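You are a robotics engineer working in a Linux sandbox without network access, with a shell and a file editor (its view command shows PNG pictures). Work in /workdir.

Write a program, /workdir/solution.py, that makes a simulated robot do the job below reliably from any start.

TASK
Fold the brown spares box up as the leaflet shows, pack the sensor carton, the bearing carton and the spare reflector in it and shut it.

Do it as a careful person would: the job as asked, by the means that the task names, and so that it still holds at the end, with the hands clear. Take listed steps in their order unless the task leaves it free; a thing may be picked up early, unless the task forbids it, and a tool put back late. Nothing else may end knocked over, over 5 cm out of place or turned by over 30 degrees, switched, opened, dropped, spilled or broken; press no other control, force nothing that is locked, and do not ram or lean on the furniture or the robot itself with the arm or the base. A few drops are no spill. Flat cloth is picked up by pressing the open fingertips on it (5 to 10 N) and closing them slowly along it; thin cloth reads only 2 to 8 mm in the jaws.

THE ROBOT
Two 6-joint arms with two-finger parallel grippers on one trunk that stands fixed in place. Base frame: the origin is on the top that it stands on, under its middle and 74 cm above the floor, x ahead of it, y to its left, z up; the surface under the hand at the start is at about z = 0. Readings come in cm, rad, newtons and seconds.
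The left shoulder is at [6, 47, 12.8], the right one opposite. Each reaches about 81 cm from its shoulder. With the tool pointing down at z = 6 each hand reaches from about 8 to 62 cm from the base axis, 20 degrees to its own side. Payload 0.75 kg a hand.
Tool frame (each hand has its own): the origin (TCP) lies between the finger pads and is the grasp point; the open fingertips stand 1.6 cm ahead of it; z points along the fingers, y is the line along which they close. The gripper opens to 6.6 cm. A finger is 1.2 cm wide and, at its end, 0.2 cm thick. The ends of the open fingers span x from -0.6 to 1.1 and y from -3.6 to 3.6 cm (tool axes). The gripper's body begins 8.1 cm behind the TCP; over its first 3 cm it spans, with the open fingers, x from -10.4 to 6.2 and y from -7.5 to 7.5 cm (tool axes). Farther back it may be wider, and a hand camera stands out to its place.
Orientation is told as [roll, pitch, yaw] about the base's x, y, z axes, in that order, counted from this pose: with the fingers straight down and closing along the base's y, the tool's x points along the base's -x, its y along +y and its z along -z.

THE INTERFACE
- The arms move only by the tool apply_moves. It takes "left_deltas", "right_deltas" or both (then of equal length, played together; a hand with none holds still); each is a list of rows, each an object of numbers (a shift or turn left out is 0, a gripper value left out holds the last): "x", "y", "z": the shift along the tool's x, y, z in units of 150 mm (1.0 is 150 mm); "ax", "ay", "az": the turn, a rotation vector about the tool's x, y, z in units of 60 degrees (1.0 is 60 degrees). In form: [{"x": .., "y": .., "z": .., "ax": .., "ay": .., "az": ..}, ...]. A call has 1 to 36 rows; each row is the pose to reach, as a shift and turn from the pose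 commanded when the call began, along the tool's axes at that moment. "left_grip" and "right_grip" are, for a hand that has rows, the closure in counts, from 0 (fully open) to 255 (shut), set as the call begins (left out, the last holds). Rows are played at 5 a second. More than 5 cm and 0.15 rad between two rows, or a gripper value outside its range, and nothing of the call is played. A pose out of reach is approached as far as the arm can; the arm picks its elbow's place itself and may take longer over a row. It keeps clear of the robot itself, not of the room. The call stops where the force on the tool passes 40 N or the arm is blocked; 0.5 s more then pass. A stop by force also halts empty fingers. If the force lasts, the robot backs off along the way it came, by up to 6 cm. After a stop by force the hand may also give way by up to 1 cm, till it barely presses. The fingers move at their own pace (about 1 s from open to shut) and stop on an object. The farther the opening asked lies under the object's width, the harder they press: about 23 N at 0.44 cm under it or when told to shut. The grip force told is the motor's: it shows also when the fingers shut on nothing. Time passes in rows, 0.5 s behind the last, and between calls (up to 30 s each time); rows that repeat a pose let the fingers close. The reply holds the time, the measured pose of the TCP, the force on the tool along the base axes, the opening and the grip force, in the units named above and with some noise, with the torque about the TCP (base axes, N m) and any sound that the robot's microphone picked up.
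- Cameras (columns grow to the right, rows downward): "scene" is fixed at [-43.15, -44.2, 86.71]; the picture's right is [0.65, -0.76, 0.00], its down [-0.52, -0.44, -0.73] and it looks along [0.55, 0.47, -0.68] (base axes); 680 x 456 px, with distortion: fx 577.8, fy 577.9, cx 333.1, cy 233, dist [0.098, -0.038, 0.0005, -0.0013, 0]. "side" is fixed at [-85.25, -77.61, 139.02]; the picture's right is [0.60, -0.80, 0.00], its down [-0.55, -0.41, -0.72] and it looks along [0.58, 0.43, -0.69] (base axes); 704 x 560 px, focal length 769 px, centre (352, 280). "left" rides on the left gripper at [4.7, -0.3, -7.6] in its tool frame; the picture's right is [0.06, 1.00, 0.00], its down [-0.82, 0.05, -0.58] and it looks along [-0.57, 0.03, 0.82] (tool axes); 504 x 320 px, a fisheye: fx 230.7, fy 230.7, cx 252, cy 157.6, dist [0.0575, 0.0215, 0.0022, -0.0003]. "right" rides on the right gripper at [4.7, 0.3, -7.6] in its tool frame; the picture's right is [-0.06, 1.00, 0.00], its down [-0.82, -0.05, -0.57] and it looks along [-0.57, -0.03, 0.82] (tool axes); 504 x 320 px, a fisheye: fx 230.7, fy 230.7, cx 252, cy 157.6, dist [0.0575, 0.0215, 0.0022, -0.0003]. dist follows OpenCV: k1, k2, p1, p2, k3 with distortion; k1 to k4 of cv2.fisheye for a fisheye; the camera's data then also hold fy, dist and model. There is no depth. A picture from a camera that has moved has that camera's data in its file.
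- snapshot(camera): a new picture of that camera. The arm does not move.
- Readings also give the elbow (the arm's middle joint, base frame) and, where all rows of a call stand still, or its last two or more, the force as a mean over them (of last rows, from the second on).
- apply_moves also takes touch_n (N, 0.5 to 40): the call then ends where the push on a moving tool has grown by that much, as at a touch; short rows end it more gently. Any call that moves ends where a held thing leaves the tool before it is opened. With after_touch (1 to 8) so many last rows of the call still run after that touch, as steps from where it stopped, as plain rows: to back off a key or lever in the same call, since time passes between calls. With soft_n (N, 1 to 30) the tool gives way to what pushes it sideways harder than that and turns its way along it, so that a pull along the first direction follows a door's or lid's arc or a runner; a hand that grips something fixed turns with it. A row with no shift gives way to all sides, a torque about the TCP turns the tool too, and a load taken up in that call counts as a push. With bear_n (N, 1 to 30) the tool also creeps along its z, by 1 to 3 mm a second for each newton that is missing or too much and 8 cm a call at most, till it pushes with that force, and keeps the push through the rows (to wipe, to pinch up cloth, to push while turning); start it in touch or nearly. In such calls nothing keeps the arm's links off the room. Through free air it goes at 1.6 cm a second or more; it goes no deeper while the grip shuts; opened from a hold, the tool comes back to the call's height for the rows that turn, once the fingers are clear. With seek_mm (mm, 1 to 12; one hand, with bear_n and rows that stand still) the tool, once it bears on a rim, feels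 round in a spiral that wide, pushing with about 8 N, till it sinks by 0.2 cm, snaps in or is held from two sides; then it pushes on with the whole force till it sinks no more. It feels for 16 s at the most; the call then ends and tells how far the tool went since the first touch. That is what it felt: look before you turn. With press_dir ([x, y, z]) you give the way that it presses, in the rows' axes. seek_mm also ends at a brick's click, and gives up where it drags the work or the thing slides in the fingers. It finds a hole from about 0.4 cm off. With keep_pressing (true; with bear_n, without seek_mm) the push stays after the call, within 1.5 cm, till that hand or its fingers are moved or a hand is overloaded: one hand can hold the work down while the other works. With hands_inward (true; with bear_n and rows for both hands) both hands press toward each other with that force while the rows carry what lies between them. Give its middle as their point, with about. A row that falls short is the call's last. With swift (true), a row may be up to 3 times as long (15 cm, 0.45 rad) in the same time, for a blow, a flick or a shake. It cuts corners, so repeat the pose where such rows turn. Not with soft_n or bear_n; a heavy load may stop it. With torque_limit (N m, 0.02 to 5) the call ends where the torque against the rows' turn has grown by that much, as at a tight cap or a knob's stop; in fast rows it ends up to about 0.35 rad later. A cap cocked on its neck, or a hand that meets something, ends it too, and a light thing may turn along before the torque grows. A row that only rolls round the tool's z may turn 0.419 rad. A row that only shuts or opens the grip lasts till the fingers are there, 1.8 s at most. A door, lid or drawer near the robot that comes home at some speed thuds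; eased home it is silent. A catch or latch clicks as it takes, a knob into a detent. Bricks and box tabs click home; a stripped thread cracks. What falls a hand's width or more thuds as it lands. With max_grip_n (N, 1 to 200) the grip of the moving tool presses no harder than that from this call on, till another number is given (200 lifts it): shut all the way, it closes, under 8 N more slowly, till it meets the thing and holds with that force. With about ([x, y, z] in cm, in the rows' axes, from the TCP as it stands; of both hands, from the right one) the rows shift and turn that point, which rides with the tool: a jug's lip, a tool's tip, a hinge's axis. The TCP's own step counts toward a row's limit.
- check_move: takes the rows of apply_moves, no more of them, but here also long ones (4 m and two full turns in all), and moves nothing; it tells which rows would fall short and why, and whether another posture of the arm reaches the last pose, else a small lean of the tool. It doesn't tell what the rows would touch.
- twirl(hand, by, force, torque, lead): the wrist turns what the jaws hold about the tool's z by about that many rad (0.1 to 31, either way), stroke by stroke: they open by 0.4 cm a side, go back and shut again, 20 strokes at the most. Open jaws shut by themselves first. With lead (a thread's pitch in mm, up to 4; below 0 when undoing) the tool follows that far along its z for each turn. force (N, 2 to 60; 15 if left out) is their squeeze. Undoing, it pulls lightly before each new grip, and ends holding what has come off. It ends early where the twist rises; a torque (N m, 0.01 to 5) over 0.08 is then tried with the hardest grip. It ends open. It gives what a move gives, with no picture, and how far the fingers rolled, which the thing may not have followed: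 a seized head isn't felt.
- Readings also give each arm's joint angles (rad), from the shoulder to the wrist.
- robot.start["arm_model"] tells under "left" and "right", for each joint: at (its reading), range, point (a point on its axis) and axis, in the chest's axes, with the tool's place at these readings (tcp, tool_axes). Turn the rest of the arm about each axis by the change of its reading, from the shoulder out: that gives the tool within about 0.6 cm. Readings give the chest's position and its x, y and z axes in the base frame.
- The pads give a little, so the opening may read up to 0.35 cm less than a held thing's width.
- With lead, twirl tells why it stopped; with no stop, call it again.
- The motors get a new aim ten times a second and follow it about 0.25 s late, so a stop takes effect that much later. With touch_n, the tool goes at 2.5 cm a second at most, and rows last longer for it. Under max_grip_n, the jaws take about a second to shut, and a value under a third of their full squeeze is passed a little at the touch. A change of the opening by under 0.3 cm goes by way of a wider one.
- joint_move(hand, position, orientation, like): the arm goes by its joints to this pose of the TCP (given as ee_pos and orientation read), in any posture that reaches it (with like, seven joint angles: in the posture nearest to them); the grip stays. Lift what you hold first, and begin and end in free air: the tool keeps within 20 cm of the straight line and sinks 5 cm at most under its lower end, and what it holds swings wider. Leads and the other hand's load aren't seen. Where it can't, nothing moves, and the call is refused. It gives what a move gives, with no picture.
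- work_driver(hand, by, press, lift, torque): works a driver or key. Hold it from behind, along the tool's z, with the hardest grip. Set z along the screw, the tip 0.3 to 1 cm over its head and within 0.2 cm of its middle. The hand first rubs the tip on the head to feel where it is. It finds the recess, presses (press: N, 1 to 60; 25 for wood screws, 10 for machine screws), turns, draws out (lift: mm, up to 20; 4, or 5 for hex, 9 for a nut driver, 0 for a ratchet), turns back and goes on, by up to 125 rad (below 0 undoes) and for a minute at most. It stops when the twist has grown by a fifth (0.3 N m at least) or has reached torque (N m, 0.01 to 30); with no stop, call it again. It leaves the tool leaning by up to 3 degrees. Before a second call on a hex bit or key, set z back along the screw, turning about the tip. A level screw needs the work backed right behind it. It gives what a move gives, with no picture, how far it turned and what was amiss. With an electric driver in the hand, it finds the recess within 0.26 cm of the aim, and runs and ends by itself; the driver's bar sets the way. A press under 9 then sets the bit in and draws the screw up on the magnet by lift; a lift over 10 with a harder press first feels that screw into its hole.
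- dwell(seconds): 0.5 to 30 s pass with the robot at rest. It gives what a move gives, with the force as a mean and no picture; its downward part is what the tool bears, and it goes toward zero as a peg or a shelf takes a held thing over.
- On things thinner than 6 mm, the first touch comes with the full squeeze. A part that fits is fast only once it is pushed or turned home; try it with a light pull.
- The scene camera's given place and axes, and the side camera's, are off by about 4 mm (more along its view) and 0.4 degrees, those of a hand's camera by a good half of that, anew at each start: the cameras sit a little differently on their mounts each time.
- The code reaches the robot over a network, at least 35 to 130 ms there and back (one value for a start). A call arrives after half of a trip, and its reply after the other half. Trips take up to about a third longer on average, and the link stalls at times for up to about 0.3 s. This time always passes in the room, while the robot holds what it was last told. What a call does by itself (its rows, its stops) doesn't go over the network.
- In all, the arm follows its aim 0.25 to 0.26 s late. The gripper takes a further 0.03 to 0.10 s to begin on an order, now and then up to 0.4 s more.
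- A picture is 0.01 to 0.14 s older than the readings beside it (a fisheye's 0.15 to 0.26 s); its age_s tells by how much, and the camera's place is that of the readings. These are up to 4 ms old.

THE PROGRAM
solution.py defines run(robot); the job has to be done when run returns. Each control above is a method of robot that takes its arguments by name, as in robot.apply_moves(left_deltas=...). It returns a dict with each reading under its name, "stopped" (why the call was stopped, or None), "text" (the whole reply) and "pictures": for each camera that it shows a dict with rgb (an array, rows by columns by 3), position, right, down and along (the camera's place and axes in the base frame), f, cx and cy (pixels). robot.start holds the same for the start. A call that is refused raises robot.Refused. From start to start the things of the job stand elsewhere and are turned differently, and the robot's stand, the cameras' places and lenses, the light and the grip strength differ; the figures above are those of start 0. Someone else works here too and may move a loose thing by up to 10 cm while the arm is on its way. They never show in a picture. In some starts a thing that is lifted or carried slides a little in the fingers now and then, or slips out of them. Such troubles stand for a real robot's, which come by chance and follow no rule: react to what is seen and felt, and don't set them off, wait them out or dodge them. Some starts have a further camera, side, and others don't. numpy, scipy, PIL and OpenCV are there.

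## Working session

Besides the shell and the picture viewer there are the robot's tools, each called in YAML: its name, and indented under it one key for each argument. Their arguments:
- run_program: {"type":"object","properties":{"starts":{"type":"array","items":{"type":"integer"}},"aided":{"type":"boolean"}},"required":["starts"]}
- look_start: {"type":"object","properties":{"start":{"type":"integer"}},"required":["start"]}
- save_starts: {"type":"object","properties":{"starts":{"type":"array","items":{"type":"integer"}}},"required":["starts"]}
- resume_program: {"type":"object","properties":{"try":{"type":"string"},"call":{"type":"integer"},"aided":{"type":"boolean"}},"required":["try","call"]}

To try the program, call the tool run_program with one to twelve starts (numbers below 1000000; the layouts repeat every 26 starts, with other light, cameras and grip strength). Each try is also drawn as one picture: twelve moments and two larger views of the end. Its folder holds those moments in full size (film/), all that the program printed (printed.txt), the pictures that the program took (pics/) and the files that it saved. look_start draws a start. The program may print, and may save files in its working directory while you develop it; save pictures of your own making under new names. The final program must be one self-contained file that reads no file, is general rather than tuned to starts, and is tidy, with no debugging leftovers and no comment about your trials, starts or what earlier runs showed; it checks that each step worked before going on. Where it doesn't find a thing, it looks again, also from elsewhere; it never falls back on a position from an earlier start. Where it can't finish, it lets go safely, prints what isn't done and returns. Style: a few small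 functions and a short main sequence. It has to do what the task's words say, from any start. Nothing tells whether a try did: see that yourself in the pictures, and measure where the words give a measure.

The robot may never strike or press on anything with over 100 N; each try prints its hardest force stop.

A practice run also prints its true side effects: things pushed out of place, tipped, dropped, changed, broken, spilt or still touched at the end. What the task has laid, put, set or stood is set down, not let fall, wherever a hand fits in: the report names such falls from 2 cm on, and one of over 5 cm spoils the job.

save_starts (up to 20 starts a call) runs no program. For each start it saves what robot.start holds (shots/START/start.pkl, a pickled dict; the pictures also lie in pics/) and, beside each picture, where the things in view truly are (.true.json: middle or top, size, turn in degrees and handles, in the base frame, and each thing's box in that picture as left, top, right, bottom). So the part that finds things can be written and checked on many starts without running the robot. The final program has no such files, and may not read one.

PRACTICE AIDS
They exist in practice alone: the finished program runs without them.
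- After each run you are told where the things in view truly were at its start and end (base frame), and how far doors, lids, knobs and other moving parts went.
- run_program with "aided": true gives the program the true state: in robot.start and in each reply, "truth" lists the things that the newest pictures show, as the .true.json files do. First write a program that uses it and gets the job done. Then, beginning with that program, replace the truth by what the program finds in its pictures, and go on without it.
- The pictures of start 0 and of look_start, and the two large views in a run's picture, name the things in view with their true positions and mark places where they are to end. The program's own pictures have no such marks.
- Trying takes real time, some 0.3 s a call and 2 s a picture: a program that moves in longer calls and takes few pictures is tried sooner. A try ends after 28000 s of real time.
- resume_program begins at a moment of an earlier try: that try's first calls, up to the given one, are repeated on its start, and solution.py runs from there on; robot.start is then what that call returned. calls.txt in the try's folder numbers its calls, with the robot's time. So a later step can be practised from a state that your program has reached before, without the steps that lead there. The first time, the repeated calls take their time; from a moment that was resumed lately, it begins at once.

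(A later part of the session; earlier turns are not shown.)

```bash
cd /workdir && cat src/c_eye.py; cat src/z_dev.py
```

```text
# ---------------------------------------------------------------------------------------------- the box's shape
# The box's frame lies in the middle of its floor, with the front wall toward +y and the lid toward -y.

CARD = 0.3


def blank():
    """Per panel: its parent, the flat way outward over its crease, how far out that lies, and its outline."""
    def whole(*half):
        return list(half) + [(-x, y) for x, y in half[::-1]]

    panels = {'floor': (None, Y, -8.15, whole((8.65, 8.15), (8.65, -8.15))),
              'front': ('floor', Y, 8.15, whole((8.65, 12.95), (8.65, 8.15))),
              'top': ('front', Y, 12.95, whole((8.4, 13.65), (8.4, 12.95))),
              'inner': ('top', Y, 13.65, whole((8.15, 18.35), (8.4, 13.65))),
              'back': (None, -Y, 8.15, whole((8.65, -8.15), (8.65, -12.95))),
              'lid': ('back', -Y, 12.95, whole((8.25, -12.95), (8.25, -28.25))),
              'flap': ('lid', -Y, 28.25, whole((7.7, -28.25), (6.5, -32.25)))}
    for s in (1, -1):
        for name, parent, way, crease, outline in (
                ('side', 'floor', s * X, 8.65, [(8.65, 7.8), (13.45, 7.8), (13.45, -7.8), (8.65, -7.8)]),
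                ('front ear', ('side', s), Y, 7.8, [(8.95, 7.8), (8.95, 13.8), (12.2, 13.8), (13.3, 11.8), (13.3, 7.8)]),
                ('back ear', ('side', s), -Y, 7.8, [(8.95, -7.8), (13.3, -7.8), (13.3, -11.3), (12.2, -13.2), (8.95, -13.2)]),
                ('tab', 'inner', Y, 18.35, [(3.1, 18.35), (3.3, 18.6), (6.3, 18.6), (6.5, 18.35)]),
                ('wing', 'lid', s * X, 8.25, [(8.25, -13.45), (9.3, -13.85), (10.3, -14.9), (11.3, -16.4),
                                              (12.17, -18), (12.17, -26.1), (8.25, -27.65)])):
            panels[name, s] = parent, way, crease, [(s * x, y) for x, y in outline[::s]]
    return panels


def walls(outline):
    """The half spaces (normal, distance) that bound a flat panel."""
    corners = np.pad(outline, ((0, 0), (0, 1)))
    normals = np.cross(Z, np.roll(corners, -1, 0) - corners)
    normals /= np.linalg.norm(normals, axis=1)[:, None]
    return np.r_[normals, [Z, -Z]], np.r_[(normals * corners).sum(1), CARD, 0]


def rims():
    """Points along the upper and lower rim of all panels: panel, place, normal of the cut, normal of the face."""
    points = []
    for i, (_, _, _, outline) in enumerate(PANELS.values()):
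        for a, b, normal in zip(np.array(outline), np.roll(outline, -1, 0), WALLS[i][0]):
            n = int(np.linalg.norm(b - a) / 0.6)
            points += [(i, np.r_[a + (b - a) * (k + 0.5) / n, z], normal, face)
                       for k in range(n) for z, face in ((CARD, Z), (0, -Z))]
    return [np.array(column) for column in zip(*points)]


PANELS = blank()
WALLS = [walls(panel[3]) for panel in PANELS.values()]
RIM_PANEL, RIM_POINT, RIM_CUT, RIM_FACE = rims()
FOLD = {name: 3 + i for i, name in enumerate(PANELS)}


def frames(state):
    """Rotations and shifts that take each flat panel to its place; state is x, y, yaw and the fold angles."""
    placed = {None: (rz(state[2]), np.r_[state[:2], 0])}
    for name, (parent, way, crease, _) in PANELS.items():
        R, t = placed[parent]
        fold, hinge = turned(np.radians(state[FOLD[name]]) * np.array([way[1], -way[0], 0])), crease * way + CARD / 2 * Z
        placed[name] = R @ fold, t + R @ (hinge - fold @ hinge)
    return [np.array(column) for column in zip(*(placed[name] for name in PANELS))]


def covered(state, eye, rays):
    """Which of these rays from the eye meet the box."""
    hit = np.zeros(len(rays), bool)
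    for R, t, (normals, distances) in zip(*frames(state), WALLS):
        normals = normals @ R.T
        rate = normals @ rays.T + 1e-9
        reach = (distances - normals @ (eye - t))[:, None] / rate
        hit |= np.where(rate < 0, reach, 0).max(0) < np.where(rate > 0, reach, np.inf).min(0)
    return hit


def silhouette(state, eye):
    """The rim points that the eye sees against the background, their places, and the ways along and outward."""
    R, t = (part[RIM_PANEL] for part in frames(state))
    point, cut, face = (np.einsum('nij,nj->ni', R, v) for v in (RIM_POINT, RIM_CUT, RIM_FACE))
    ray, along = point + t - eye, np.cross(cut, face)
    out = np.cross(along, ray)
    out *= (np.sign((out * (cut + face)).sum(1)) / np.linalg.norm(out, axis=1))[:, None]
    i = np.flatnonzero((ray * cut).sum(1) * (ray * face).sum(1) < 0)
    for gap in (0.05, 0.5):
        i = i[~covered(state, eye, ray[i] + gap * out[i])]
    return i, (point + t)[i], along[i], out[i]


# ---------------------------------------------------------------------------------------------- seeing

def project(picture, camera, points):
    """Pixels of base-frame points, for a camera (place, axes) with the picture's lens."""
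    x, y, z = np.moveaxis((points - camera[0]) @ camera[1], -1, 0)
    k = picture.get('dist', np.zeros(5))
    if picture.get('model') == 'fisheye':
        r = np.hypot(x, y) + 1e-9
        a = np.arctan2(r, z)
        u, v = np.array([x, y]) * a * np.polyval([k[3], k[2], k[1], k[0], 1], a * a) / r
    else:
        x, y = np.clip([x / z, y / z], -1, 1)
        r = x * x + y * y
        u, v = np.array([x, y]) * np.polyval([k[4], k[1], k[0], 1], r)
        u, v = u + 2 * k[2] * x * y + k[3] * (r + 2 * x * x), v + 2 * k[3] * x * y + k[2] * (r + 2 * y * y)
    return np.stack([picture['cx'] + picture['f'] * u, picture['cy'] + picture.get('fy', picture['f']) * v], -1)


def sample(image, pixels):
    return cv2.remap(image, pixels.astype(np.float32), None, cv2.INTER_LINEAR)


def card_and_bench(picture):
    """Per pixel the redness, and 1 for card, 0.5 for what may be overexposed card, -1 for the green bench, else 0."""
    gain = max(80 / float(picture['rgb'].mean()), 1)
    r, g, b = cv2.split(cv2.GaussianBlur(gain * picture['rgb'].astype(np.float32), (0, 0), 0.8))
    light = r + g + b + 30
    red, warm = (r - g) / light, (r - b) / light
    burnt, glare = r > 0.95 * r.max(), np.minimum(r, b) > 235
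    greenish = (2 * g - r - b > 0.075 * light) & (light > 140) & ~burnt
    bench_red, bench_warm = (np.median(red[greenish]), np.median(warm[greenish])) if greenish.mean() > 0.02 else (-0.06, 0)
    card = (red > bench_red + 0.04) & ((warm > bench_warm + 0.06 + 0.04 * (light < 450)) | burnt) & (light > 170)
    bench = (red < bench_red + 0.03) & (light > 140) & ~burnt
    return red, (np.maximum(card, burnt / 2) - bench).astype(np.float32) * ~glare


def find_edges(picture, camera, state, reach):
    """For the silhouette's points: rim index, pixel of the card's edge within reach, its normal; and how many
    points the picture contradicts."""
    red, kind = picture['kinds']
    i, points, along, out = silhouette(state, camera[0])
    pixel = project(picture, camera, points)
    normal = (project(picture, camera, points + 0.05 * along) - pixel)[:, ::-1] * [1, -1]
    outward = np.sign(((project(picture, camera, points + 0.05 * out) - pixel) * normal).sum(1))
    normal *= (outward / np.linalg.norm(normal, axis=1))[:, None]
    steps = np.arange(-reach - 4, reach + 4.1, 0.5)
    red, kind = (sample(image, pixel[:, None] + steps[:, None] * normal[:, None]) for image in (red, kind))
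    score = (red[:, 5:-11] - red[:, 11:-5]) * (kind[:, 1:-15] > 0.4) * (kind[:, 15:-1] < -0.5)
    best = (score / (1 + (steps[8:-8] / reach) ** 2)).argmax(1)
    ramp = np.take_along_axis(red, best[:, None] + np.arange(1, 16), 1)
    ramp = (ramp - ramp[:, -1:]) / (ramp[:, :1] - ramp[:, -1:] + 1e-9)
    edge = pixel + (steps[best] + 0.25 + ramp.clip(0, 1).sum(1) / 2)[:, None] * normal
    found, middle = score.max(1) > 0.02, len(steps) // 2
    over_bench = points[:, 0] + (points - camera[0])[:, 0] * points[:, 2] / np.maximum(camera[0][2] - points[:, 2], 1) > 0
    wrong = (kind[:, middle - 8] < -0.5) | (kind[:, middle + 8] > 0.6) & over_bench
    return i[found], edge[found], normal[found], wrong.sum()


SHAPE = 3 + len(PANELS)
MOUNT = {name: slice(SHAPE + 6 * i, SHAPE + 6 * i + 6) for i, name in enumerate(('left', 'right', 'scene'))}
OFFSET = {name: slice(SHAPE + 18 + 6 * i, SHAPE + 24 + 6 * i) for i, name in enumerate(('left', 'right'))}
SLACK = slice(SHAPE + 30, SHAPE + 36)


class Belief:
    """A Kalman filter over the box's place and folds, the cameras' mounts and the arms' joint offsets."""

    def __init__(self):
        spread = np.r_[np.zeros(SHAPE), np.repeat([0.07, 0.004, 0.07, 0.004, 0.5, 0.008], 3), np.full(12, 0.035), np.zeros(6)]
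        self.state, self.spread = np.zeros(len(spread)), np.diag(spread ** 2)

    def doubt(self, index, spread):
        """Forgets all about these values but their mean."""
        index = np.arange(len(self.state))[index]
        self.spread[index, :] = self.spread[:, index] = 0
        self.spread[index, index] = np.square(spread)

    def camera(self, picture, state=None):
        """Where the picture's camera truly was: place and axes."""
        state, name = self.state if state is None else state, picture['name']
        place, axes, R = picture['position'], np.c_[picture['right'], picture['down'], picture['along']], np.eye(3)
        if name in SHOULDER:
            told_p, told_R = picture['told']
            p, R = forward(name, picture['joints'] + state[OFFSET[name]] + state[SLACK])
            place, axes = p + R @ told_R.T @ (place - told_p), R @ told_R.T @ axes
        return place + R @ state[MOUNT[name]][:3], axes @ turned(state[MOUNT[name]][3:])

    def seat_camera(self, picture):
        """Finds how a hand's camera sits on its mount from the corners of the open fingertips."""
        camera = self.camera(picture, np.zeros_like(self.state))
        p, R = forward(picture['name'], picture['joints'])
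        x, y = np.mgrid[-0.7:0.71:0.02, -0.7:0.71:0.02]
        wedge = 1 - ((y > 0) & (x < -0.24 * y)).astype(np.float32)
        x, y = np.mgrid[-1.4:1.41:0.02, -1.4:1.41:0.02]
        rows, shifts = [], []
        for s in (1, -1):
            corner = np.array([0.9, 3.32 * s, 1.6])
            patch = p + (corner + np.stack([x, s * y, 0 * x], -1)) @ R.T
            match = cv2.matchTemplate(sample(picture['rgb'].mean(2, np.float32), project(picture, camera, patch)),
                                      wedge, cv2.TM_CCOEFF_NORMED)
            if match.max() < 0.9:
                return False
            ray = corner - R.T @ (camera[0] - p)
            rows += [[-1, 0, ray[0] / ray[2]], [0, -1, ray[1] / ray[2]]]
            shifts += list((np.array(np.unravel_index(match.argmax(), match.shape)) * 0.02 - 0.7) * [1, s])
        self.state[MOUNT[picture['name']]][:3] = np.linalg.lstsq(rows, shifts, rcond=None)[0]
        return True

    def search(self, pictures, yaws):
        """Puts the box, folded as believed, where it explains these pictures best."""
        x, y = np.mgrid[-25:60, -75:45]
        bench, best = np.stack([x, y, 0 * x], -1), -np.inf
        views = [(c[0], sample(p['kinds'][1], project(p, c, bench))) for p in pictures for c in [self.camera(p)]]
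        trial = self.state.copy()
        trial[:2] = np.round(trial[:2])
        for trial[2] in yaws:
            score = sum(cv2.filter2D(kind - 0.2 * (kind > 0), -1, covered(trial, eye, bench.reshape(-1, 3) - eye).reshape(x.shape).astype(np.float32),
                                     anchor=(int(trial[1]) + 75, int(trial[0]) + 25), borderType=cv2.BORDER_CONSTANT)
                        for eye, kind in views)
            score[(x < 0) | (x > 35)] = -np.inf
            if score.max() > best:
                best, self.state[:3] = score.max(), (x.flat[score.argmax()], y.flat[score.argmax()], trial[2])

    def scan(self, pictures, fold, angles):
        """Sets a fold to that of the angles at which its edges show best; the believed one wins a tie."""
        believed, scores = self.state[FOLD[fold]], []
        for self.state[FOLD[fold]] in angles:
            edges = [find_edges(picture, self.camera(picture), self.state, 3) for picture in pictures]
            scores.append(sum(len(found) - wrong for found, _, _, wrong in edges))
        self.state[FOLD[fold]] = angles[np.argmax(scores - np.abs(np.array(angles) - believed) / 20)]

    def fit(self, pictures, reaches=(16, 8, 4, 3)):
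        """Takes the pictures' edges in. Gives how many agree, and their share of those that can be judged."""
        self.state[SLACK] = 0
        self.doubt(SLACK, [0.003, 0.003, 0.003, 0.005, 0.004, 0.006])
        free = np.flatnonzero(np.diag(self.spread) > 0)
        prior, known = self.state[free], np.linalg.inv(self.spread[np.ix_(free, free)])
        nudges = np.diag(np.sqrt(np.diag(self.spread)) / 1000)[free]

        def misses(state):
            R, t = frames(state)
            points = np.einsum('nij,nj->ni', R[RIM_PANEL], RIM_POINT) + t[RIM_PANEL]
            return np.concatenate([((project(picture, self.camera(picture, state), points[i]) - edge) * normal).sum(1)
                                   for picture, (i, edge, normal, _) in zip(pictures, edges)])

        for reach in reaches:
            edges = [find_edges(picture, self.camera(picture), self.state, reach) for picture in pictures]
            miss, step = misses(self.state), np.zeros(len(free))
            slope = np.array([(misses(self.state + nudge) - miss) / nudge.sum() for nudge in nudges]).T
            for scale in np.geomspace(reach, max(reach / 6, 1.2), 8):
                weight = 0.3 / scale / (1 + ((miss + slope @ step) / scale) ** 2) ** 2
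                total = known + slope.T * weight @ slope
                step = np.linalg.solve(total, known @ (prior - self.state[free]) - slope.T * weight @ miss)
            self.state[free] += step
        self.spread[np.ix_(free, free)] = np.linalg.inv(total)
        agree = (np.abs(miss + slope @ step) < 2).sum()
        return agree, agree / max(agree + sum(edge[3] for edge in edges), 1)

    def track(self, pictures, unsure, least_share):
        """Follows the box in new pictures, and searches for it if it has gone. Tells whether it was found."""
        state, spread = self.state, self.spread
        for lost in (False, True):
            self.state = state.copy()
            if lost:
                self.search(pictures, state[2] + np.arange(-60, 61, 5))
            for scanned in (False, True):
                self.spread = spread.copy()
                self.state[SHAPE:] = state[SHAPE:]
                self.doubt(slice(0, SHAPE), np.r_[1.5, 1.5, 6, np.where(self.state[3:SHAPE] > 3, 4, 0)])
                self.doubt([FOLD[fold] for fold in unsure], 4 if scanned else 20)
                agree, share = self.fit(pictures, (6, 4, 3) if scanned else (16, 8, 4))
                for fold in () if scanned else unsure:
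                    self.state[FOLD[fold]] = state[FOLD[fold]]
                    self.scan(pictures, fold, unsure[fold])
            if agree > 30 and share > least_share:
                return True
        self.state, self.spread = state, spread
        return False




# ======== development add-on
import pickle, sys, time, traceback
np.set_printoptions(precision=2, suppress=True, linewidth=250)
_log = open('log.txt', 'w'); _dat = open('dat.pkl', 'wb'); _lk = open('looks.pkl', 'wb'); _raw = open('raw.pkl', 'wb')
def LOG(*a): print(*a, file=_log, flush=True)
SH = {'left side': ('S+', ('side', 1)), 'right side': ('S-', ('side', -1)), 'left front ear': ('FE+', ('front ear', 1)), 'right front ear': ('FE-', ('front ear', -1)), 'left back ear': ('BE+', ('back ear', 1)), 'right back ear': ('BE-', ('back ear', -1)), 'front wall': ('FW', 'front'), 'wall top': ('WT', 'top'), 'inner wall': ('IW', 'inner'), 'back wall': ('BW', 'back'), 'lid': ('LID', 'lid'), 'left lid wing': ('W+', ('wing', 1)), 'right lid wing': ('W-', ('wing', -1)), 'lid flap': ('FL', 'flap')}
class D: calls = 0; T = {}; shown = {}; box = None; job = None; items = {}
def note(rep):
    for t in rep.get('truth') or []:
        if t['name'][17:] in SH and 'now' in t: D.T[SH[t['name'][17:]][0]] = t['now']
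        elif t['name'] == 'brown spares box':
            yaw = t['yaw'] % 360 - 180; D.T['t'] = t['tilt']; D.box = np.r_[t['centre'][:2] + (rz(yaw) @ Y)[:2] * 8.15 * (1 - cos(t['tilt'])) * (1 if D.T.get('FW', 0) > 80 else -1), yaw]
        elif t['name'] in ('sensor carton', 'bearing carton', 'spare reflector', 'leaflet', 'spares tray'): D.items[t['name']] = (*t['centre'], t['yaw'], t['tilt'])
class Proxy:
    def __init__(s, r): s.r, s.start, s.Refused = r, r.start, r.Refused; note(r.start)
    def __getattr__(s, n):
        def f(**k):
            fr = [x for x in traceback.extract_stack()[:-1] if x.name not in ('go', 'move', 'wait', 'over', 'grip', 'back_off', '<lambda>', '<listcomp>')][-1]
            try: rep = getattr(s.r, n)(**k)
            except s.Refused as e: LOG('!! REFUSED', fr.name, fr.lineno, e); raise
            D.calls += 1; note(rep); D.at = f'{fr.name}:{fr.lineno}'
            if n == 'apply_moves': D.hands = [h for h in ('left', 'right') if h + '_deltas' in k]
            return rep
        return f
_take = Job.take
def take(s, rep):
    _take(s, rep); o = []
    for h in getattr(D, 'hands', []):
        a = getattr(s, h); pickle.dump((D.calls, h, a.aim, a.told, a.way, a.wrench, rep[h + '_force'], rep[h + '_torque'], rep['stopped']), _raw); _raw.flush(); B = rz(-s.place()[2]); f = lambda v, n=1: ','.join(f'{x:.{n}f}' for x in v)
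        o.append(f"{h[0]} {f(s.in_box(a.tip()))} e{f(B @ (a.tip() - a.goal()[0]))} F{f(B @ rep[h + '_force'], 0)} w{a.gap:.2f}/{a.squeeze:.0f}")
    if D.box is not None and np.abs((D.box - D.shown.get('box', 0)) / [.25, .25, 1.5]).max() > 1: o.append('box ' + ','.join(f'{x:.1f}' for x in D.box)); D.shown['box'] = D.box
    for k, v in D.T.items():
        if abs(v - D.shown.get(k, 0)) > 1.6: o.append(f'{k}={v:.0f}'); D.shown[k] = v
    for k, v in D.items.items():
        if np.abs((np.array(v) - D.shown.get(k, 0)) / [.3, .3, .3, 4, 4]).max() > 1: o.append(f'{k.replace("spares ", "")[:3]}{v}'.replace(' ', '')); D.shown[k] = np.array(v)
    LOG(' ', D.calls, D.at, *o)
    for l in rep['text'].split('\n'):
        if l and not l.startswith(('time_s', 'left_', 'right_', 'chest', 'left joints', 'right joints', 'stops so')): LOG('!!', D.calls, D.at, l[:130])
    return rep
Job.take = take
_pic = Job.picture
def pic(s, hand=None):
    p = _pic(s, hand); p['call'] = D.calls; p['way'] = hand.way.copy() if hand else None; p['true'] = (D.box, dict(D.T), dict(D.items))
    pickle.dump(('pic', {k: cv2.imencode('.png', v)[1] if k == 'rgb' else v for k, v in p.items() if k != 'kinds'}, s.belief.state.copy()), _lk); _lk.flush()
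    return p
Job.picture = pic
_fit = Belief.fit
def fit(s, pictures, *a):
    D.fit = r = _fit(s, pictures, *a)
    if sys._getframe(1).f_code.co_name != 'track': LOG('C', pictures[0]['name'], r[0], round(r[1], 2), s.state[:3] - (0 if D.box is None else D.box), (s.state[OFFSET.get(pictures[0]['name'], SLACK)] * 1000).round(), (s.state[SLACK] * 1000).round())
    return r
Belief.fit = fit
_track = Belief.track
def track(s, pictures, unsure, *a):
    pickle.dump(('track', [p['call'] for p in pictures], unsure, s.state.copy(), s.spread.copy()), _lk); _lk.flush()
    ok = _track(s, pictures, unsure, *a); T = dict(D.T); T['BW'] = T.get('BW', 0) - T.get('t', 0)
    LOG('V', D.calls, 'ok' if ok else 'LOST', D.fit[0], round(D.fit[1], 2), s.state[:3].round(1), '' if D.box is None else (s.state[:3] - D.box).round(1), *(f'{n}={s.state[FOLD[k]]:.0f}' + (f'/{T.get(n, 0):.0f}' if D.T else '') for n, k in [*SH.values(), ('t', 'floor')] if k in unsure or D.T and abs(s.state[FOLD[k]] - T.get(n, 0)) > 4))
    return ok
Belief.track = track
_init = Failed.__init__
def finit(s, *a):
    D.fails = getattr(D, 'fails', 0) + 1
    if D.fails > MAXFAIL: raise SystemExit
    LOG('!! FAILED', D.calls, *[str(x)[:60] for x in a], [f'{x.name}:{x.lineno}' for x in traceback.extract_stack()[-5:-1]]); _init(s, *a)
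Failed.__init__ = finit
MAXFAIL = 8
def run(robot):
    try: _run(robot)
    except SystemExit: LOG('## CUT')
def _run(robot):
    D.job = job = Job(Proxy(robot)); first = 0
    if RESUME:
        first, D.calls, job.belief.state, job.belief.spread, hands, extra, D.T = pickle.loads(RESUME); job.__dict__.update(extra); D.shown = dict(D.T)
        for h, d in zip((job.left, job.right), hands): h.__dict__.update(d)
    if 'experiment' in globals(): return experiment(job)
    for i, (name, *step) in list(enumerate(STEPS + [('end', lambda job: True)]))[first:]:
        pickle.dump((i, D.calls, job.belief.state, job.belief.spread, [{k: v for k, v in h.__dict__.items() if k != 'job'} for h in (job.left, job.right)], {k: v for k, v in job.__dict__.items() if k not in ('robot', 'belief', 'left', 'right')}, D.T), _dat); _dat.flush()
        LOG('#', i, D.calls, step[0].__name__, str(step[1:])[:20], time.strftime('%H:%M:%S'))
        if i >= UNTIL: return
        D.n = 0
        def once(job, *a, f=step[0]):
            D.n += 1
            if D.n > (10 if f in (fold_side, slide_blank) else 3 if f is shut_lid else 5): raise SystemExit
            return f(job, *a)
        if not persist(job, once, *step[1:]):
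            LOG('## GAVE UP'); let_go(job); print('Not done:', name); return
_spot = spot_spare
def spot_spare(job, picture, spare, *a):
    r = _spot(job, picture, spare, *a); n = [k for k in SPARES if SPARES[k] == spare][0]; t = D.items.get(n); p = 90 if 'bear' in n else 180
    LOG('S', D.calls, picture['name'], n[:3], None if r is None else r.round(1), '' if r is None or t is None else f'err {(r[:2] - t[:2]).round(1)} {(r[3] - t[3] + p / 2) % p - p / 2:.0f}')
    return r
```

View /workdir/runs/092_start208/film.png

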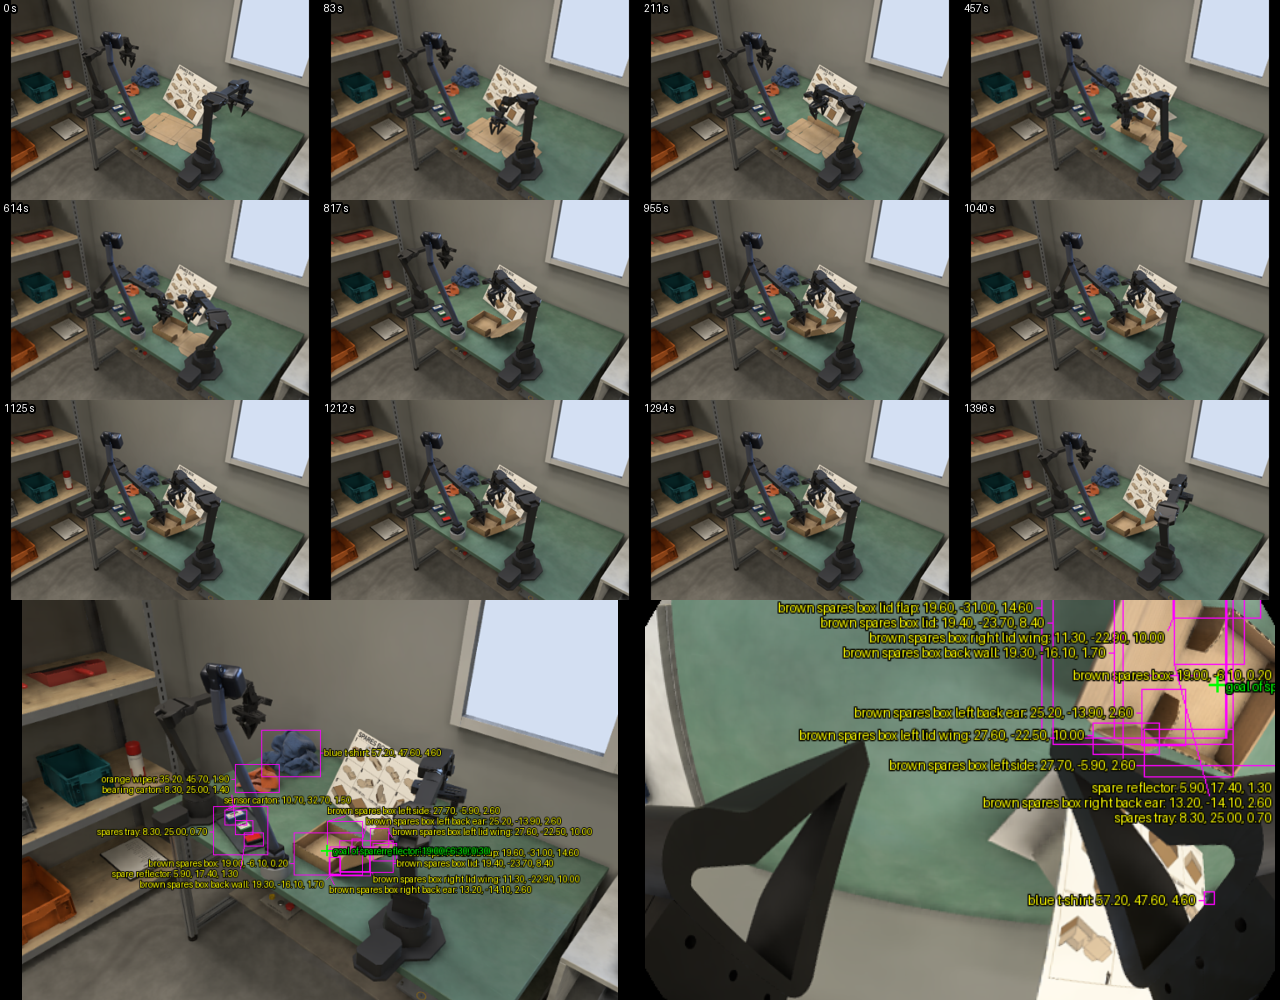

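View /workdir/runs/092_start218/film.png

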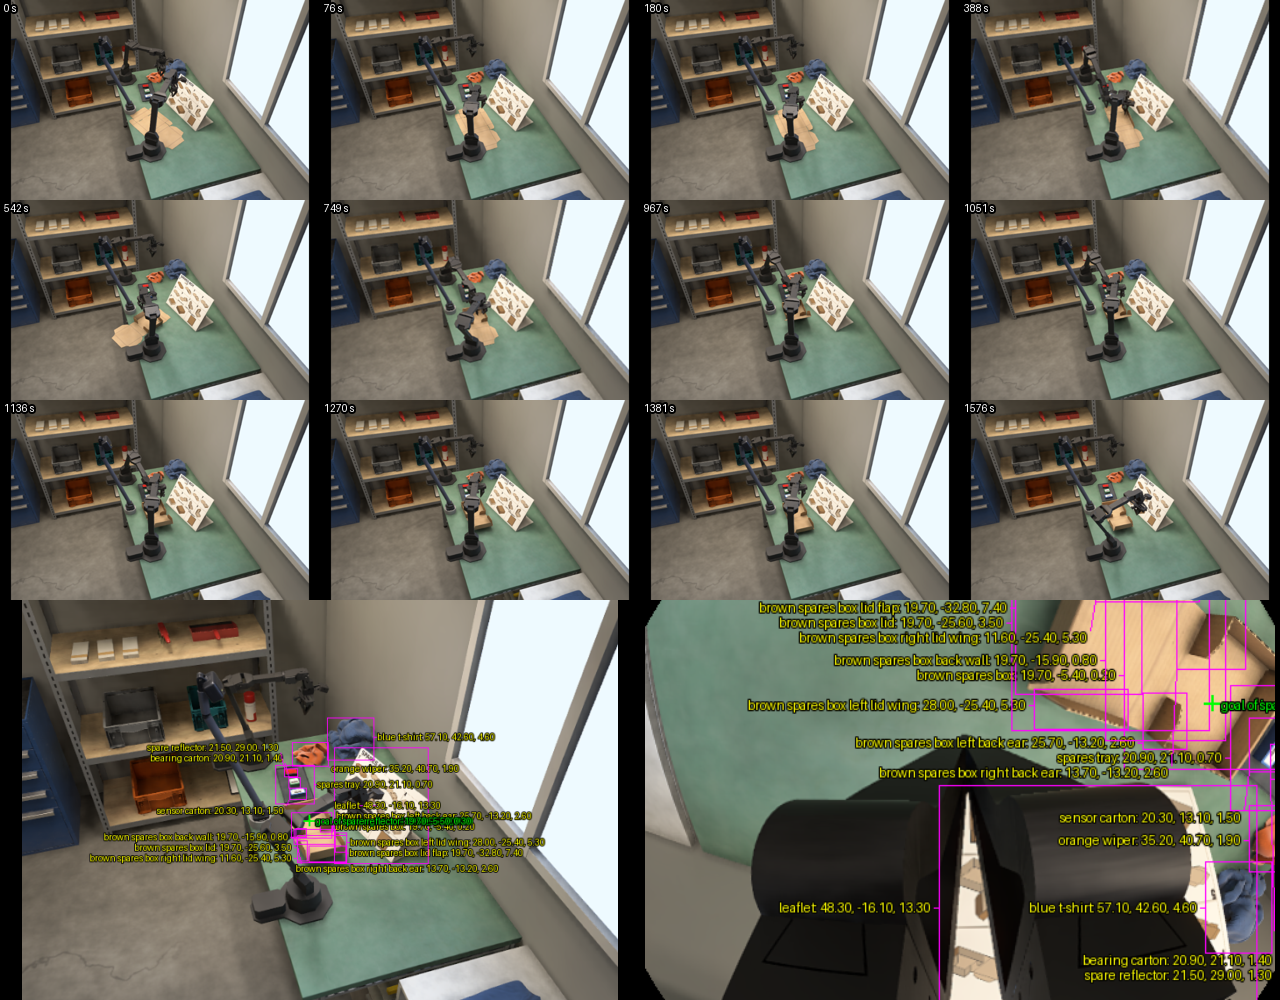

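```bash
cd /workdir && sed -n '1,3p' runs/092_start208/calls.txt | cut -c1-300; echo; sed -n '380,440p' runs/092_start208/calls.txt | cut -c1-160; ls runs/092_start208/pics | grep png | tail -52 | tr '\n' ' '
```

```text
1 0.8 s apply_moves
2 2.8 s apply_moves
3 2.9 s snapshot

380 955.2 s snapshot
381 956.8 s apply_moves
382 957.9 s dwell
383 957.9 s snapshot
384 958.0 s snapshot
385 961.9 s apply_moves
386 967.6 s apply_moves
387 968.4 s apply_moves
388 969.7 s apply_moves
389 970.7 s apply_moves
390 971.9 s apply_moves
391 972.9 s apply_moves
392 974.1 s apply_moves
393 975.0 s apply_moves
394 976.5 s apply_moves
395 977.6 s apply_moves
396 986.2 s dwell
397 988.0 s apply_moves
398 992.4 s apply_moves
399 993.9 s apply_moves
400 996.5 s apply_moves
401 997.6 s dwell
402 997.6 s snapshot
403 997.7 s snapshot
404 999.3 s apply_moves
405 1000.3 s dwell
406 1000.4 s snapshot
407 1000.5 s snapshot
408 1004.0 s apply_moves
409 1009.2 s apply_moves
410 1010.0 s apply_moves
411 1011.2 s apply_moves
412 1012.1 s apply_moves
413 1013.3 s apply_moves
414 1014.4 s apply_moves
415 1016.3 s apply_moves
416 1017.7 s apply_moves
417 1019.0 s apply_moves
418 1020.3 s apply_moves
419 1028.9 s dwell
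420 1030.7 s apply_moves
421 1035.0 s apply_moves
422 1036.6 s apply_moves
423 1039.2 s apply_moves
424 1040.3 s dwell
425 1040.3 s snapshot
426 1040.4 s snapshot
427 1041.9 s apply_moves
428 1043.0 s dwell
429 1043.1 s snapshot
430 1043.1 s snapshot
431 1046.7 s apply_moves
432 1051.9 s apply_moves
433 1052.7 s apply_moves
434 1053.9 s apply_moves
435 1054.9 s apply_moves
436 1056.0 s apply_moves
437 1057.0 s apply_moves
438 1059.0 s apply_moves
439 1060.0 s apply_moves
440 1062.1 s apply_moves
366_right.png 367_scene.png 381_right.png 382_scene.png 385_right.png 386_scene.png 408_right.png 409_scene.png 412_right.png 413_scene.png 423_right.png 424_scene.png 427_right.png 428_scene.png 446_right.png 447_scene.png 450_right.png 451_scene.png 469_right.png 470_scene.png 473_right.png 474_scene.png 491_right.png 492_scene.png 495_right.png 496_scene.png 513_right.png 514_scene.png 517_right.png 518_scene.png 535_right.png 536_scene.png 539_right.png 540_scene.png 557_right.png 558_scene.png 561_right.png 562_scene.png 579_right.png 580_scene.png 583_right.png 584_scene.png 601_right.png 602_scene.png 605_right.png 606_scene.png 623_right.png 624_scene.png 627_right.png 628_scene.png 645_right.png 646_scene.png 
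```

```bash
cd /workdir && ls runs/092_start218/pics | grep png | tail -52 | tr '\n' ' '; cat runs/092_start218/pics/677_right.json; ls dev; cat src/b_hand.py
```

```text
360_left.png 361_scene.png 370_right.png 371_scene.png 383_right.png 384_scene.png 387_right.png 388_scene.png 401_right.png 402_scene.png 405_right.png 406_scene.png 426_right.png 427_scene.png 430_right.png 431_scene.png 441_right.png 442_scene.png 445_right.png 446_scene.png 465_right.png 466_scene.png 469_right.png 470_scene.png 487_right.png 488_scene.png 491_right.png 492_scene.png 503_right.png 504_scene.png 507_right.png 508_scene.png 523_right.png 524_scene.png 543_right.png 544_scene.png 563_right.png 564_scene.png 583_right.png 584_scene.png 592_right.png 593_scene.png 597_right.png 598_scene.png 617_right.png 618_scene.png 637_right.png 638_scene.png 657_right.png 658_scene.png 677_right.png 678_scene.png {"position": [19.57, -20.03, 31.16], "right": [-0.9995, 0.0209, -0.0227], "down": [0.0033, 0.8037, 0.5949], "along": [0.0307, 0.5946, -0.8034], "f": 230.7, "cx": 252.0, "cy": 157.6, "fy": 230.7, "dist": [0.0575, 0.0215, 0.0022, -0.0003], "model": "fisheye", "age_s": 0.218}an10.py
an11.py
an12.py
an13.py
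an14.py
an3.py
an4.py
an5.py
an6.py
an7.py
an8.py
an9.py
cam.py
ctl.py
dry.py
e1.py
e10.py
e11.py
e12.py
e13.py
e14.py
e15.py
e16.py
e17.py
e18.py
e19.py
e2.py
e20.py
e21.py
e22.py
e23.py
e24.py
e25.py
e26.py
e27.py
e28.py
e29.py
e3.py
e30.py
e4.py
e5.py
e6.py
e7.py
e8.py
e9.py
e_fold_059.py
ed.py
exp.py
final_092.py
k1.py
k2.py
k3.py
k4.py
k5.py
k6.py
kin.py
lib0.py
map.py
mk.py
mont.py
room.py
s1.py
show.py
sk.py
src_065
src_068
src_075
src_077
src_081
src_084
src_090
src_091
stack.py
t1.py
t2.py
t3.py
t_reach.py
t_share.py
t_spot.py
trk0.py
v.py
x_dc.py
x_lid.py
xdisp.py
xel.py
def pose(tip, R=np.eye(3), finger=0.0, push=(0, 0, 0)):
    """A pose of the fingertips' middle, turned by R from straight down, with the wrench it exerts.

    The point that stands at tip and pushes lies finger cm along the tool's y."""
    R = R @ DOWN
    return np.array(tip, float) - finger * R @ Y, R, np.r_[push, np.cross(finger * R @ Y, push) / 100]


def between(a, b, share):
    return a[0] + share * (b[0] - a[0]), a[1] @ turned(share * turn_of(a[1].T @ b[1])), a[2] + share * (b[2] - a[2])


class Hand:
    """One arm. Poses are true ones: its joint offsets, sag and friction are made up for."""

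    def __init__(self, job, side):
        self.job, self.side, self.way, self.wrench = job, side, np.zeros(6), np.zeros(6)
        self.read(job.robot.start)
        self.aim, self.q = (self.told[0] + 0.55 * Z, self.told[1]), self.joints()

    def read(self, reply):
        R = Rotation.from_euler('xyz', reply[self.side + '_orientation']).as_matrix() @ DOWN
        self.told = np.array(reply[self.side + '_ee_pos'], float), R
        self.gap, self.squeeze = reply[self.side + '_opening'], reply[self.side + '_grasp_force']
        self.load, self.elbow = reply[self.side + '_force'][2], reply[self.side + '_joint angles'][3]

    def joints(self):
        return inverse(self.side, *self.told) - PLAY * self.way

    def offset(self):
        return self.job.belief.state[OFFSET[self.side]]

    def tip(self, finger=0):
        """Where the middle of the fingertips is, or (+1, -1) one of them."""
        p, R = forward(self.side, self.joints() + self.offset())
        return p + R @ (TIP + finger * self.gap / 2 * Y)

    def goal(self):
        p, R = forward(self.side, self.q + self.offset())
        return p + R @ TIP, R, self.wrench

    def solve(self, goal):
        return inverse(self.side, goal[0] - goal[1] @ TIP, goal[1]) - self.offset()

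    def reaches(self, goal, margin=0.0):
        q = self.solve(goal)
        return ((LOWEST + margin < q) & (q < HIGHEST - margin)).all()

    def near(self, tip, R):
        """The free pose at tip, drawn toward the middle of the arm's range as far as it takes to reach it."""
        out = (tip - SHOULDER[self.side]) * [1, 1, 0]
        pull = out * (35 / np.linalg.norm(out) - 1)
        goals = [(tip + share * pull, R, np.zeros(6)) for share in np.linspace(0, 1, 30)]
        return next((goal for goal in goals if self.reaches(goal, 0.02)), goals[0])

    def rows(self, goals):
        """The rows of one call that lead through these poses."""
        (p0, R0), rows = self.aim, []
        for goal in goals:
            q = self.solve(goal)
            self.way, self.q, self.wrench = np.clip(self.way + (q - self.q) / 0.004, -1, 1), q, goal[2]
            p, R = forward(self.side, q + lead(q, self.way, self.wrench))
            shift, turn = p - self.aim[0], turn_of(self.aim[1].T @ R)
            share = 1 / max(1, np.linalg.norm(shift) / 4.8, np.linalg.norm(turn) / 0.145)
            self.aim = p, R = self.aim[0] + share * shift, self.aim[1] @ turned(share * turn)
            row = np.r_[R0.T @ (p - p0) / 15, turn_of(R0.T @ R) / np.radians(60)]
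            rows.append(dict(zip(('x', 'y', 'z', 'ax', 'ay', 'az'), row.tolist())))
        return rows

    def settle(self, load=0.0):
        """Works out from the readings what the motors aim at, in free air or borne up by a load."""
        self.q, self.wrench = self.joints(), np.zeros(6)
        self.aim = forward(self.side, self.q + lead(self.q, self.way, np.r_[-load * Z, 0, 0, 0]))

    def softness(self):
        """How far the fingertips yield upward per newton."""
        free, pressed = (forward(self.side, self.q + lead(self.q, 0, np.r_[f * Z, 0, 0, 0]))[0] for f in (0, 1))
        return (pressed - free)[2]

    def go(self, *goals, **how):
        """Moves through the poses; a long roll takes the way round that the wrist allows."""
        goals = list(goals or [self.goal()])
        q = self.solve(goals[0])
        if abs(q[5] - self.q[5]) > 2:
            goals.insert(0, ((self.goal()[0] + goals[0][0]) / 2, links((q + self.q) / 2)[2], self.wrench))
        return self.job.move({self: goals}, **how)

    def grip(self, gap, squeeze=200, rows=4):
        """Opens or shuts the jaws where they are."""
        self.go(*[self.goal()] * rows, gap=gap, squeeze=squeeze)

    def feel_down(self, goal, step):
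        """Sinks to the pose in small steps. Tells whether it got there before it bore on something."""
        start = self.goal()
        for share in np.linspace(0, 1, int(np.linalg.norm(goal[0] - start[0]) / step) + 2)[1:]:
            self.go(between(start, goal, share))
            if self.load > 6:
                return False
        return True

    def back_off(self, distance, **how):
        tip, R, _ = self.goal()
        self.go(self.near(tip - distance * R @ Z, R), **how)

    def over(self, goal, height, **how):
        """Travels at this height at least to above the pose, and down to it."""
        ends = [self.near(np.r_[tip[:2], max(tip[2], height)], R) for tip, R, _ in (self.goal(), goal)]
        if self.goal()[0][2] < height - 1:
            self.go(ends[0])
        self.go(ends[1], goal, **how)

    def bend_elbow(self):
        """Swings a stretched arm down before drawing it in, or else its elbow might bend the wrong way."""
        p, R = self.told
        out = (p - HAND * R @ Z - SHOULDER[self.side]) / (UPPER + FORE)
        shifts = [sink * (out[2] * out - Z) - draw * out * [1, 1, 0] for sink, draw in ((3, 0), (6, 0), (7, 2), (7, 6))]
        rows = [dict(zip('xyz', (R.T @ shift / 15).tolist())) for shift in shifts]
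        self.job.take(self.job.robot.apply_moves(**{self.side + '_deltas': rows}))
        self.settle()

    def park(self):
        if self.elbow < 0.4:
            self.bend_elbow()
        if np.linalg.norm(self.goal()[0] - PARK[self.side][0]) > 4:
            self.over(PARK[self.side], 20)
            self.settle()


PARK = {'left': pose([32, 45, 22]), 'right': pose([27, -40, 24], rz(20))}
```

```bash
cd /workdir && python3 - <<'E'
import cv2,numpy as np
def m(run,names,out):
    ims=[cv2.imread(f'runs/{run}/pics/{n}.png') for n in names]
    ims=[cv2.resize(i,(756,480)) for i in ims]
    cv2.imwrite(out,np.vstack([np.hstack(ims[i:i+2]) for i in range(0,len(ims),2)]))
m('092_start208',['446_right','447_scene','645_right','646_scene'],'/tmp/m208.png')
m('092_start218',['503_right','504_scene','677_right','678_scene'],'/tmp/m218.png')
E
awk 'NR>=455 && NR<=520 {printf "%s ", $1":"$2":"substr($4,1,4)}' runs/092_start218/calls.txt; grep -v "apply_moves$\|dwell$\|snapshot$" runs/092_start218/calls.txt | head; grep -v "apply_moves$\|dwell$\|snapshot$" runs/092_start208/calls.txt | head
```

```text
455:1130.9:appl 456:1135.0:appl 457:1136.1:dwel 458:1136.2:snap 459:1136.2:snap 460:1137.8:appl 461:1139.0:dwel 462:1139.0:snap 463:1139.1:snap 464:1144.7:appl 465:1151.3:appl 466:1154.0:appl 467:1154.8:appl 468:1156.2:appl 469:1157.6:appl 470:1159.0:appl 471:1160.2:appl 472:1161.4:appl 473:1164.4:appl 474:1166.1:appl 475:1171.0:appl 476:1174.3:appl 477:1175.4:dwel 478:1175.5:snap 479:1175.7:snap 480:1181.2:appl 481:1182.8:appl 482:1184.7:appl 483:1189.9:appl 484:1197.7:appl 485:1198.5:appl 486:1201.1:appl 487:1201.9:appl 488:1203.3:appl 489:1204.7:appl 490:1206.1:appl 491:1207.3:appl 492:1208.5:appl 493:1211.4:appl 494:1213.2:appl 495:1218.0:appl 496:1221.4:appl 497:1222.5:dwel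 498:1222.6:snap 499:1222.7:snap 500:1228.3:appl 501:1229.9:appl 502:1231.7:appl 503:1237.1:appl 504:1244.9:appl 505:1245.7:appl 506:1248.3:appl 507:1249.2:appl 508:1250.5:appl 509:1252.0:appl 510:1253.4:appl 511:1254.5:appl 512:1255.7:appl 513:1258.8:appl 514:1260.6:appl 515:1265.4:appl 516:1268.8:appl 517:1269.8:dwel 518:1270.0:snap 519:1270.1:snap 520:1275.7:appl 
```

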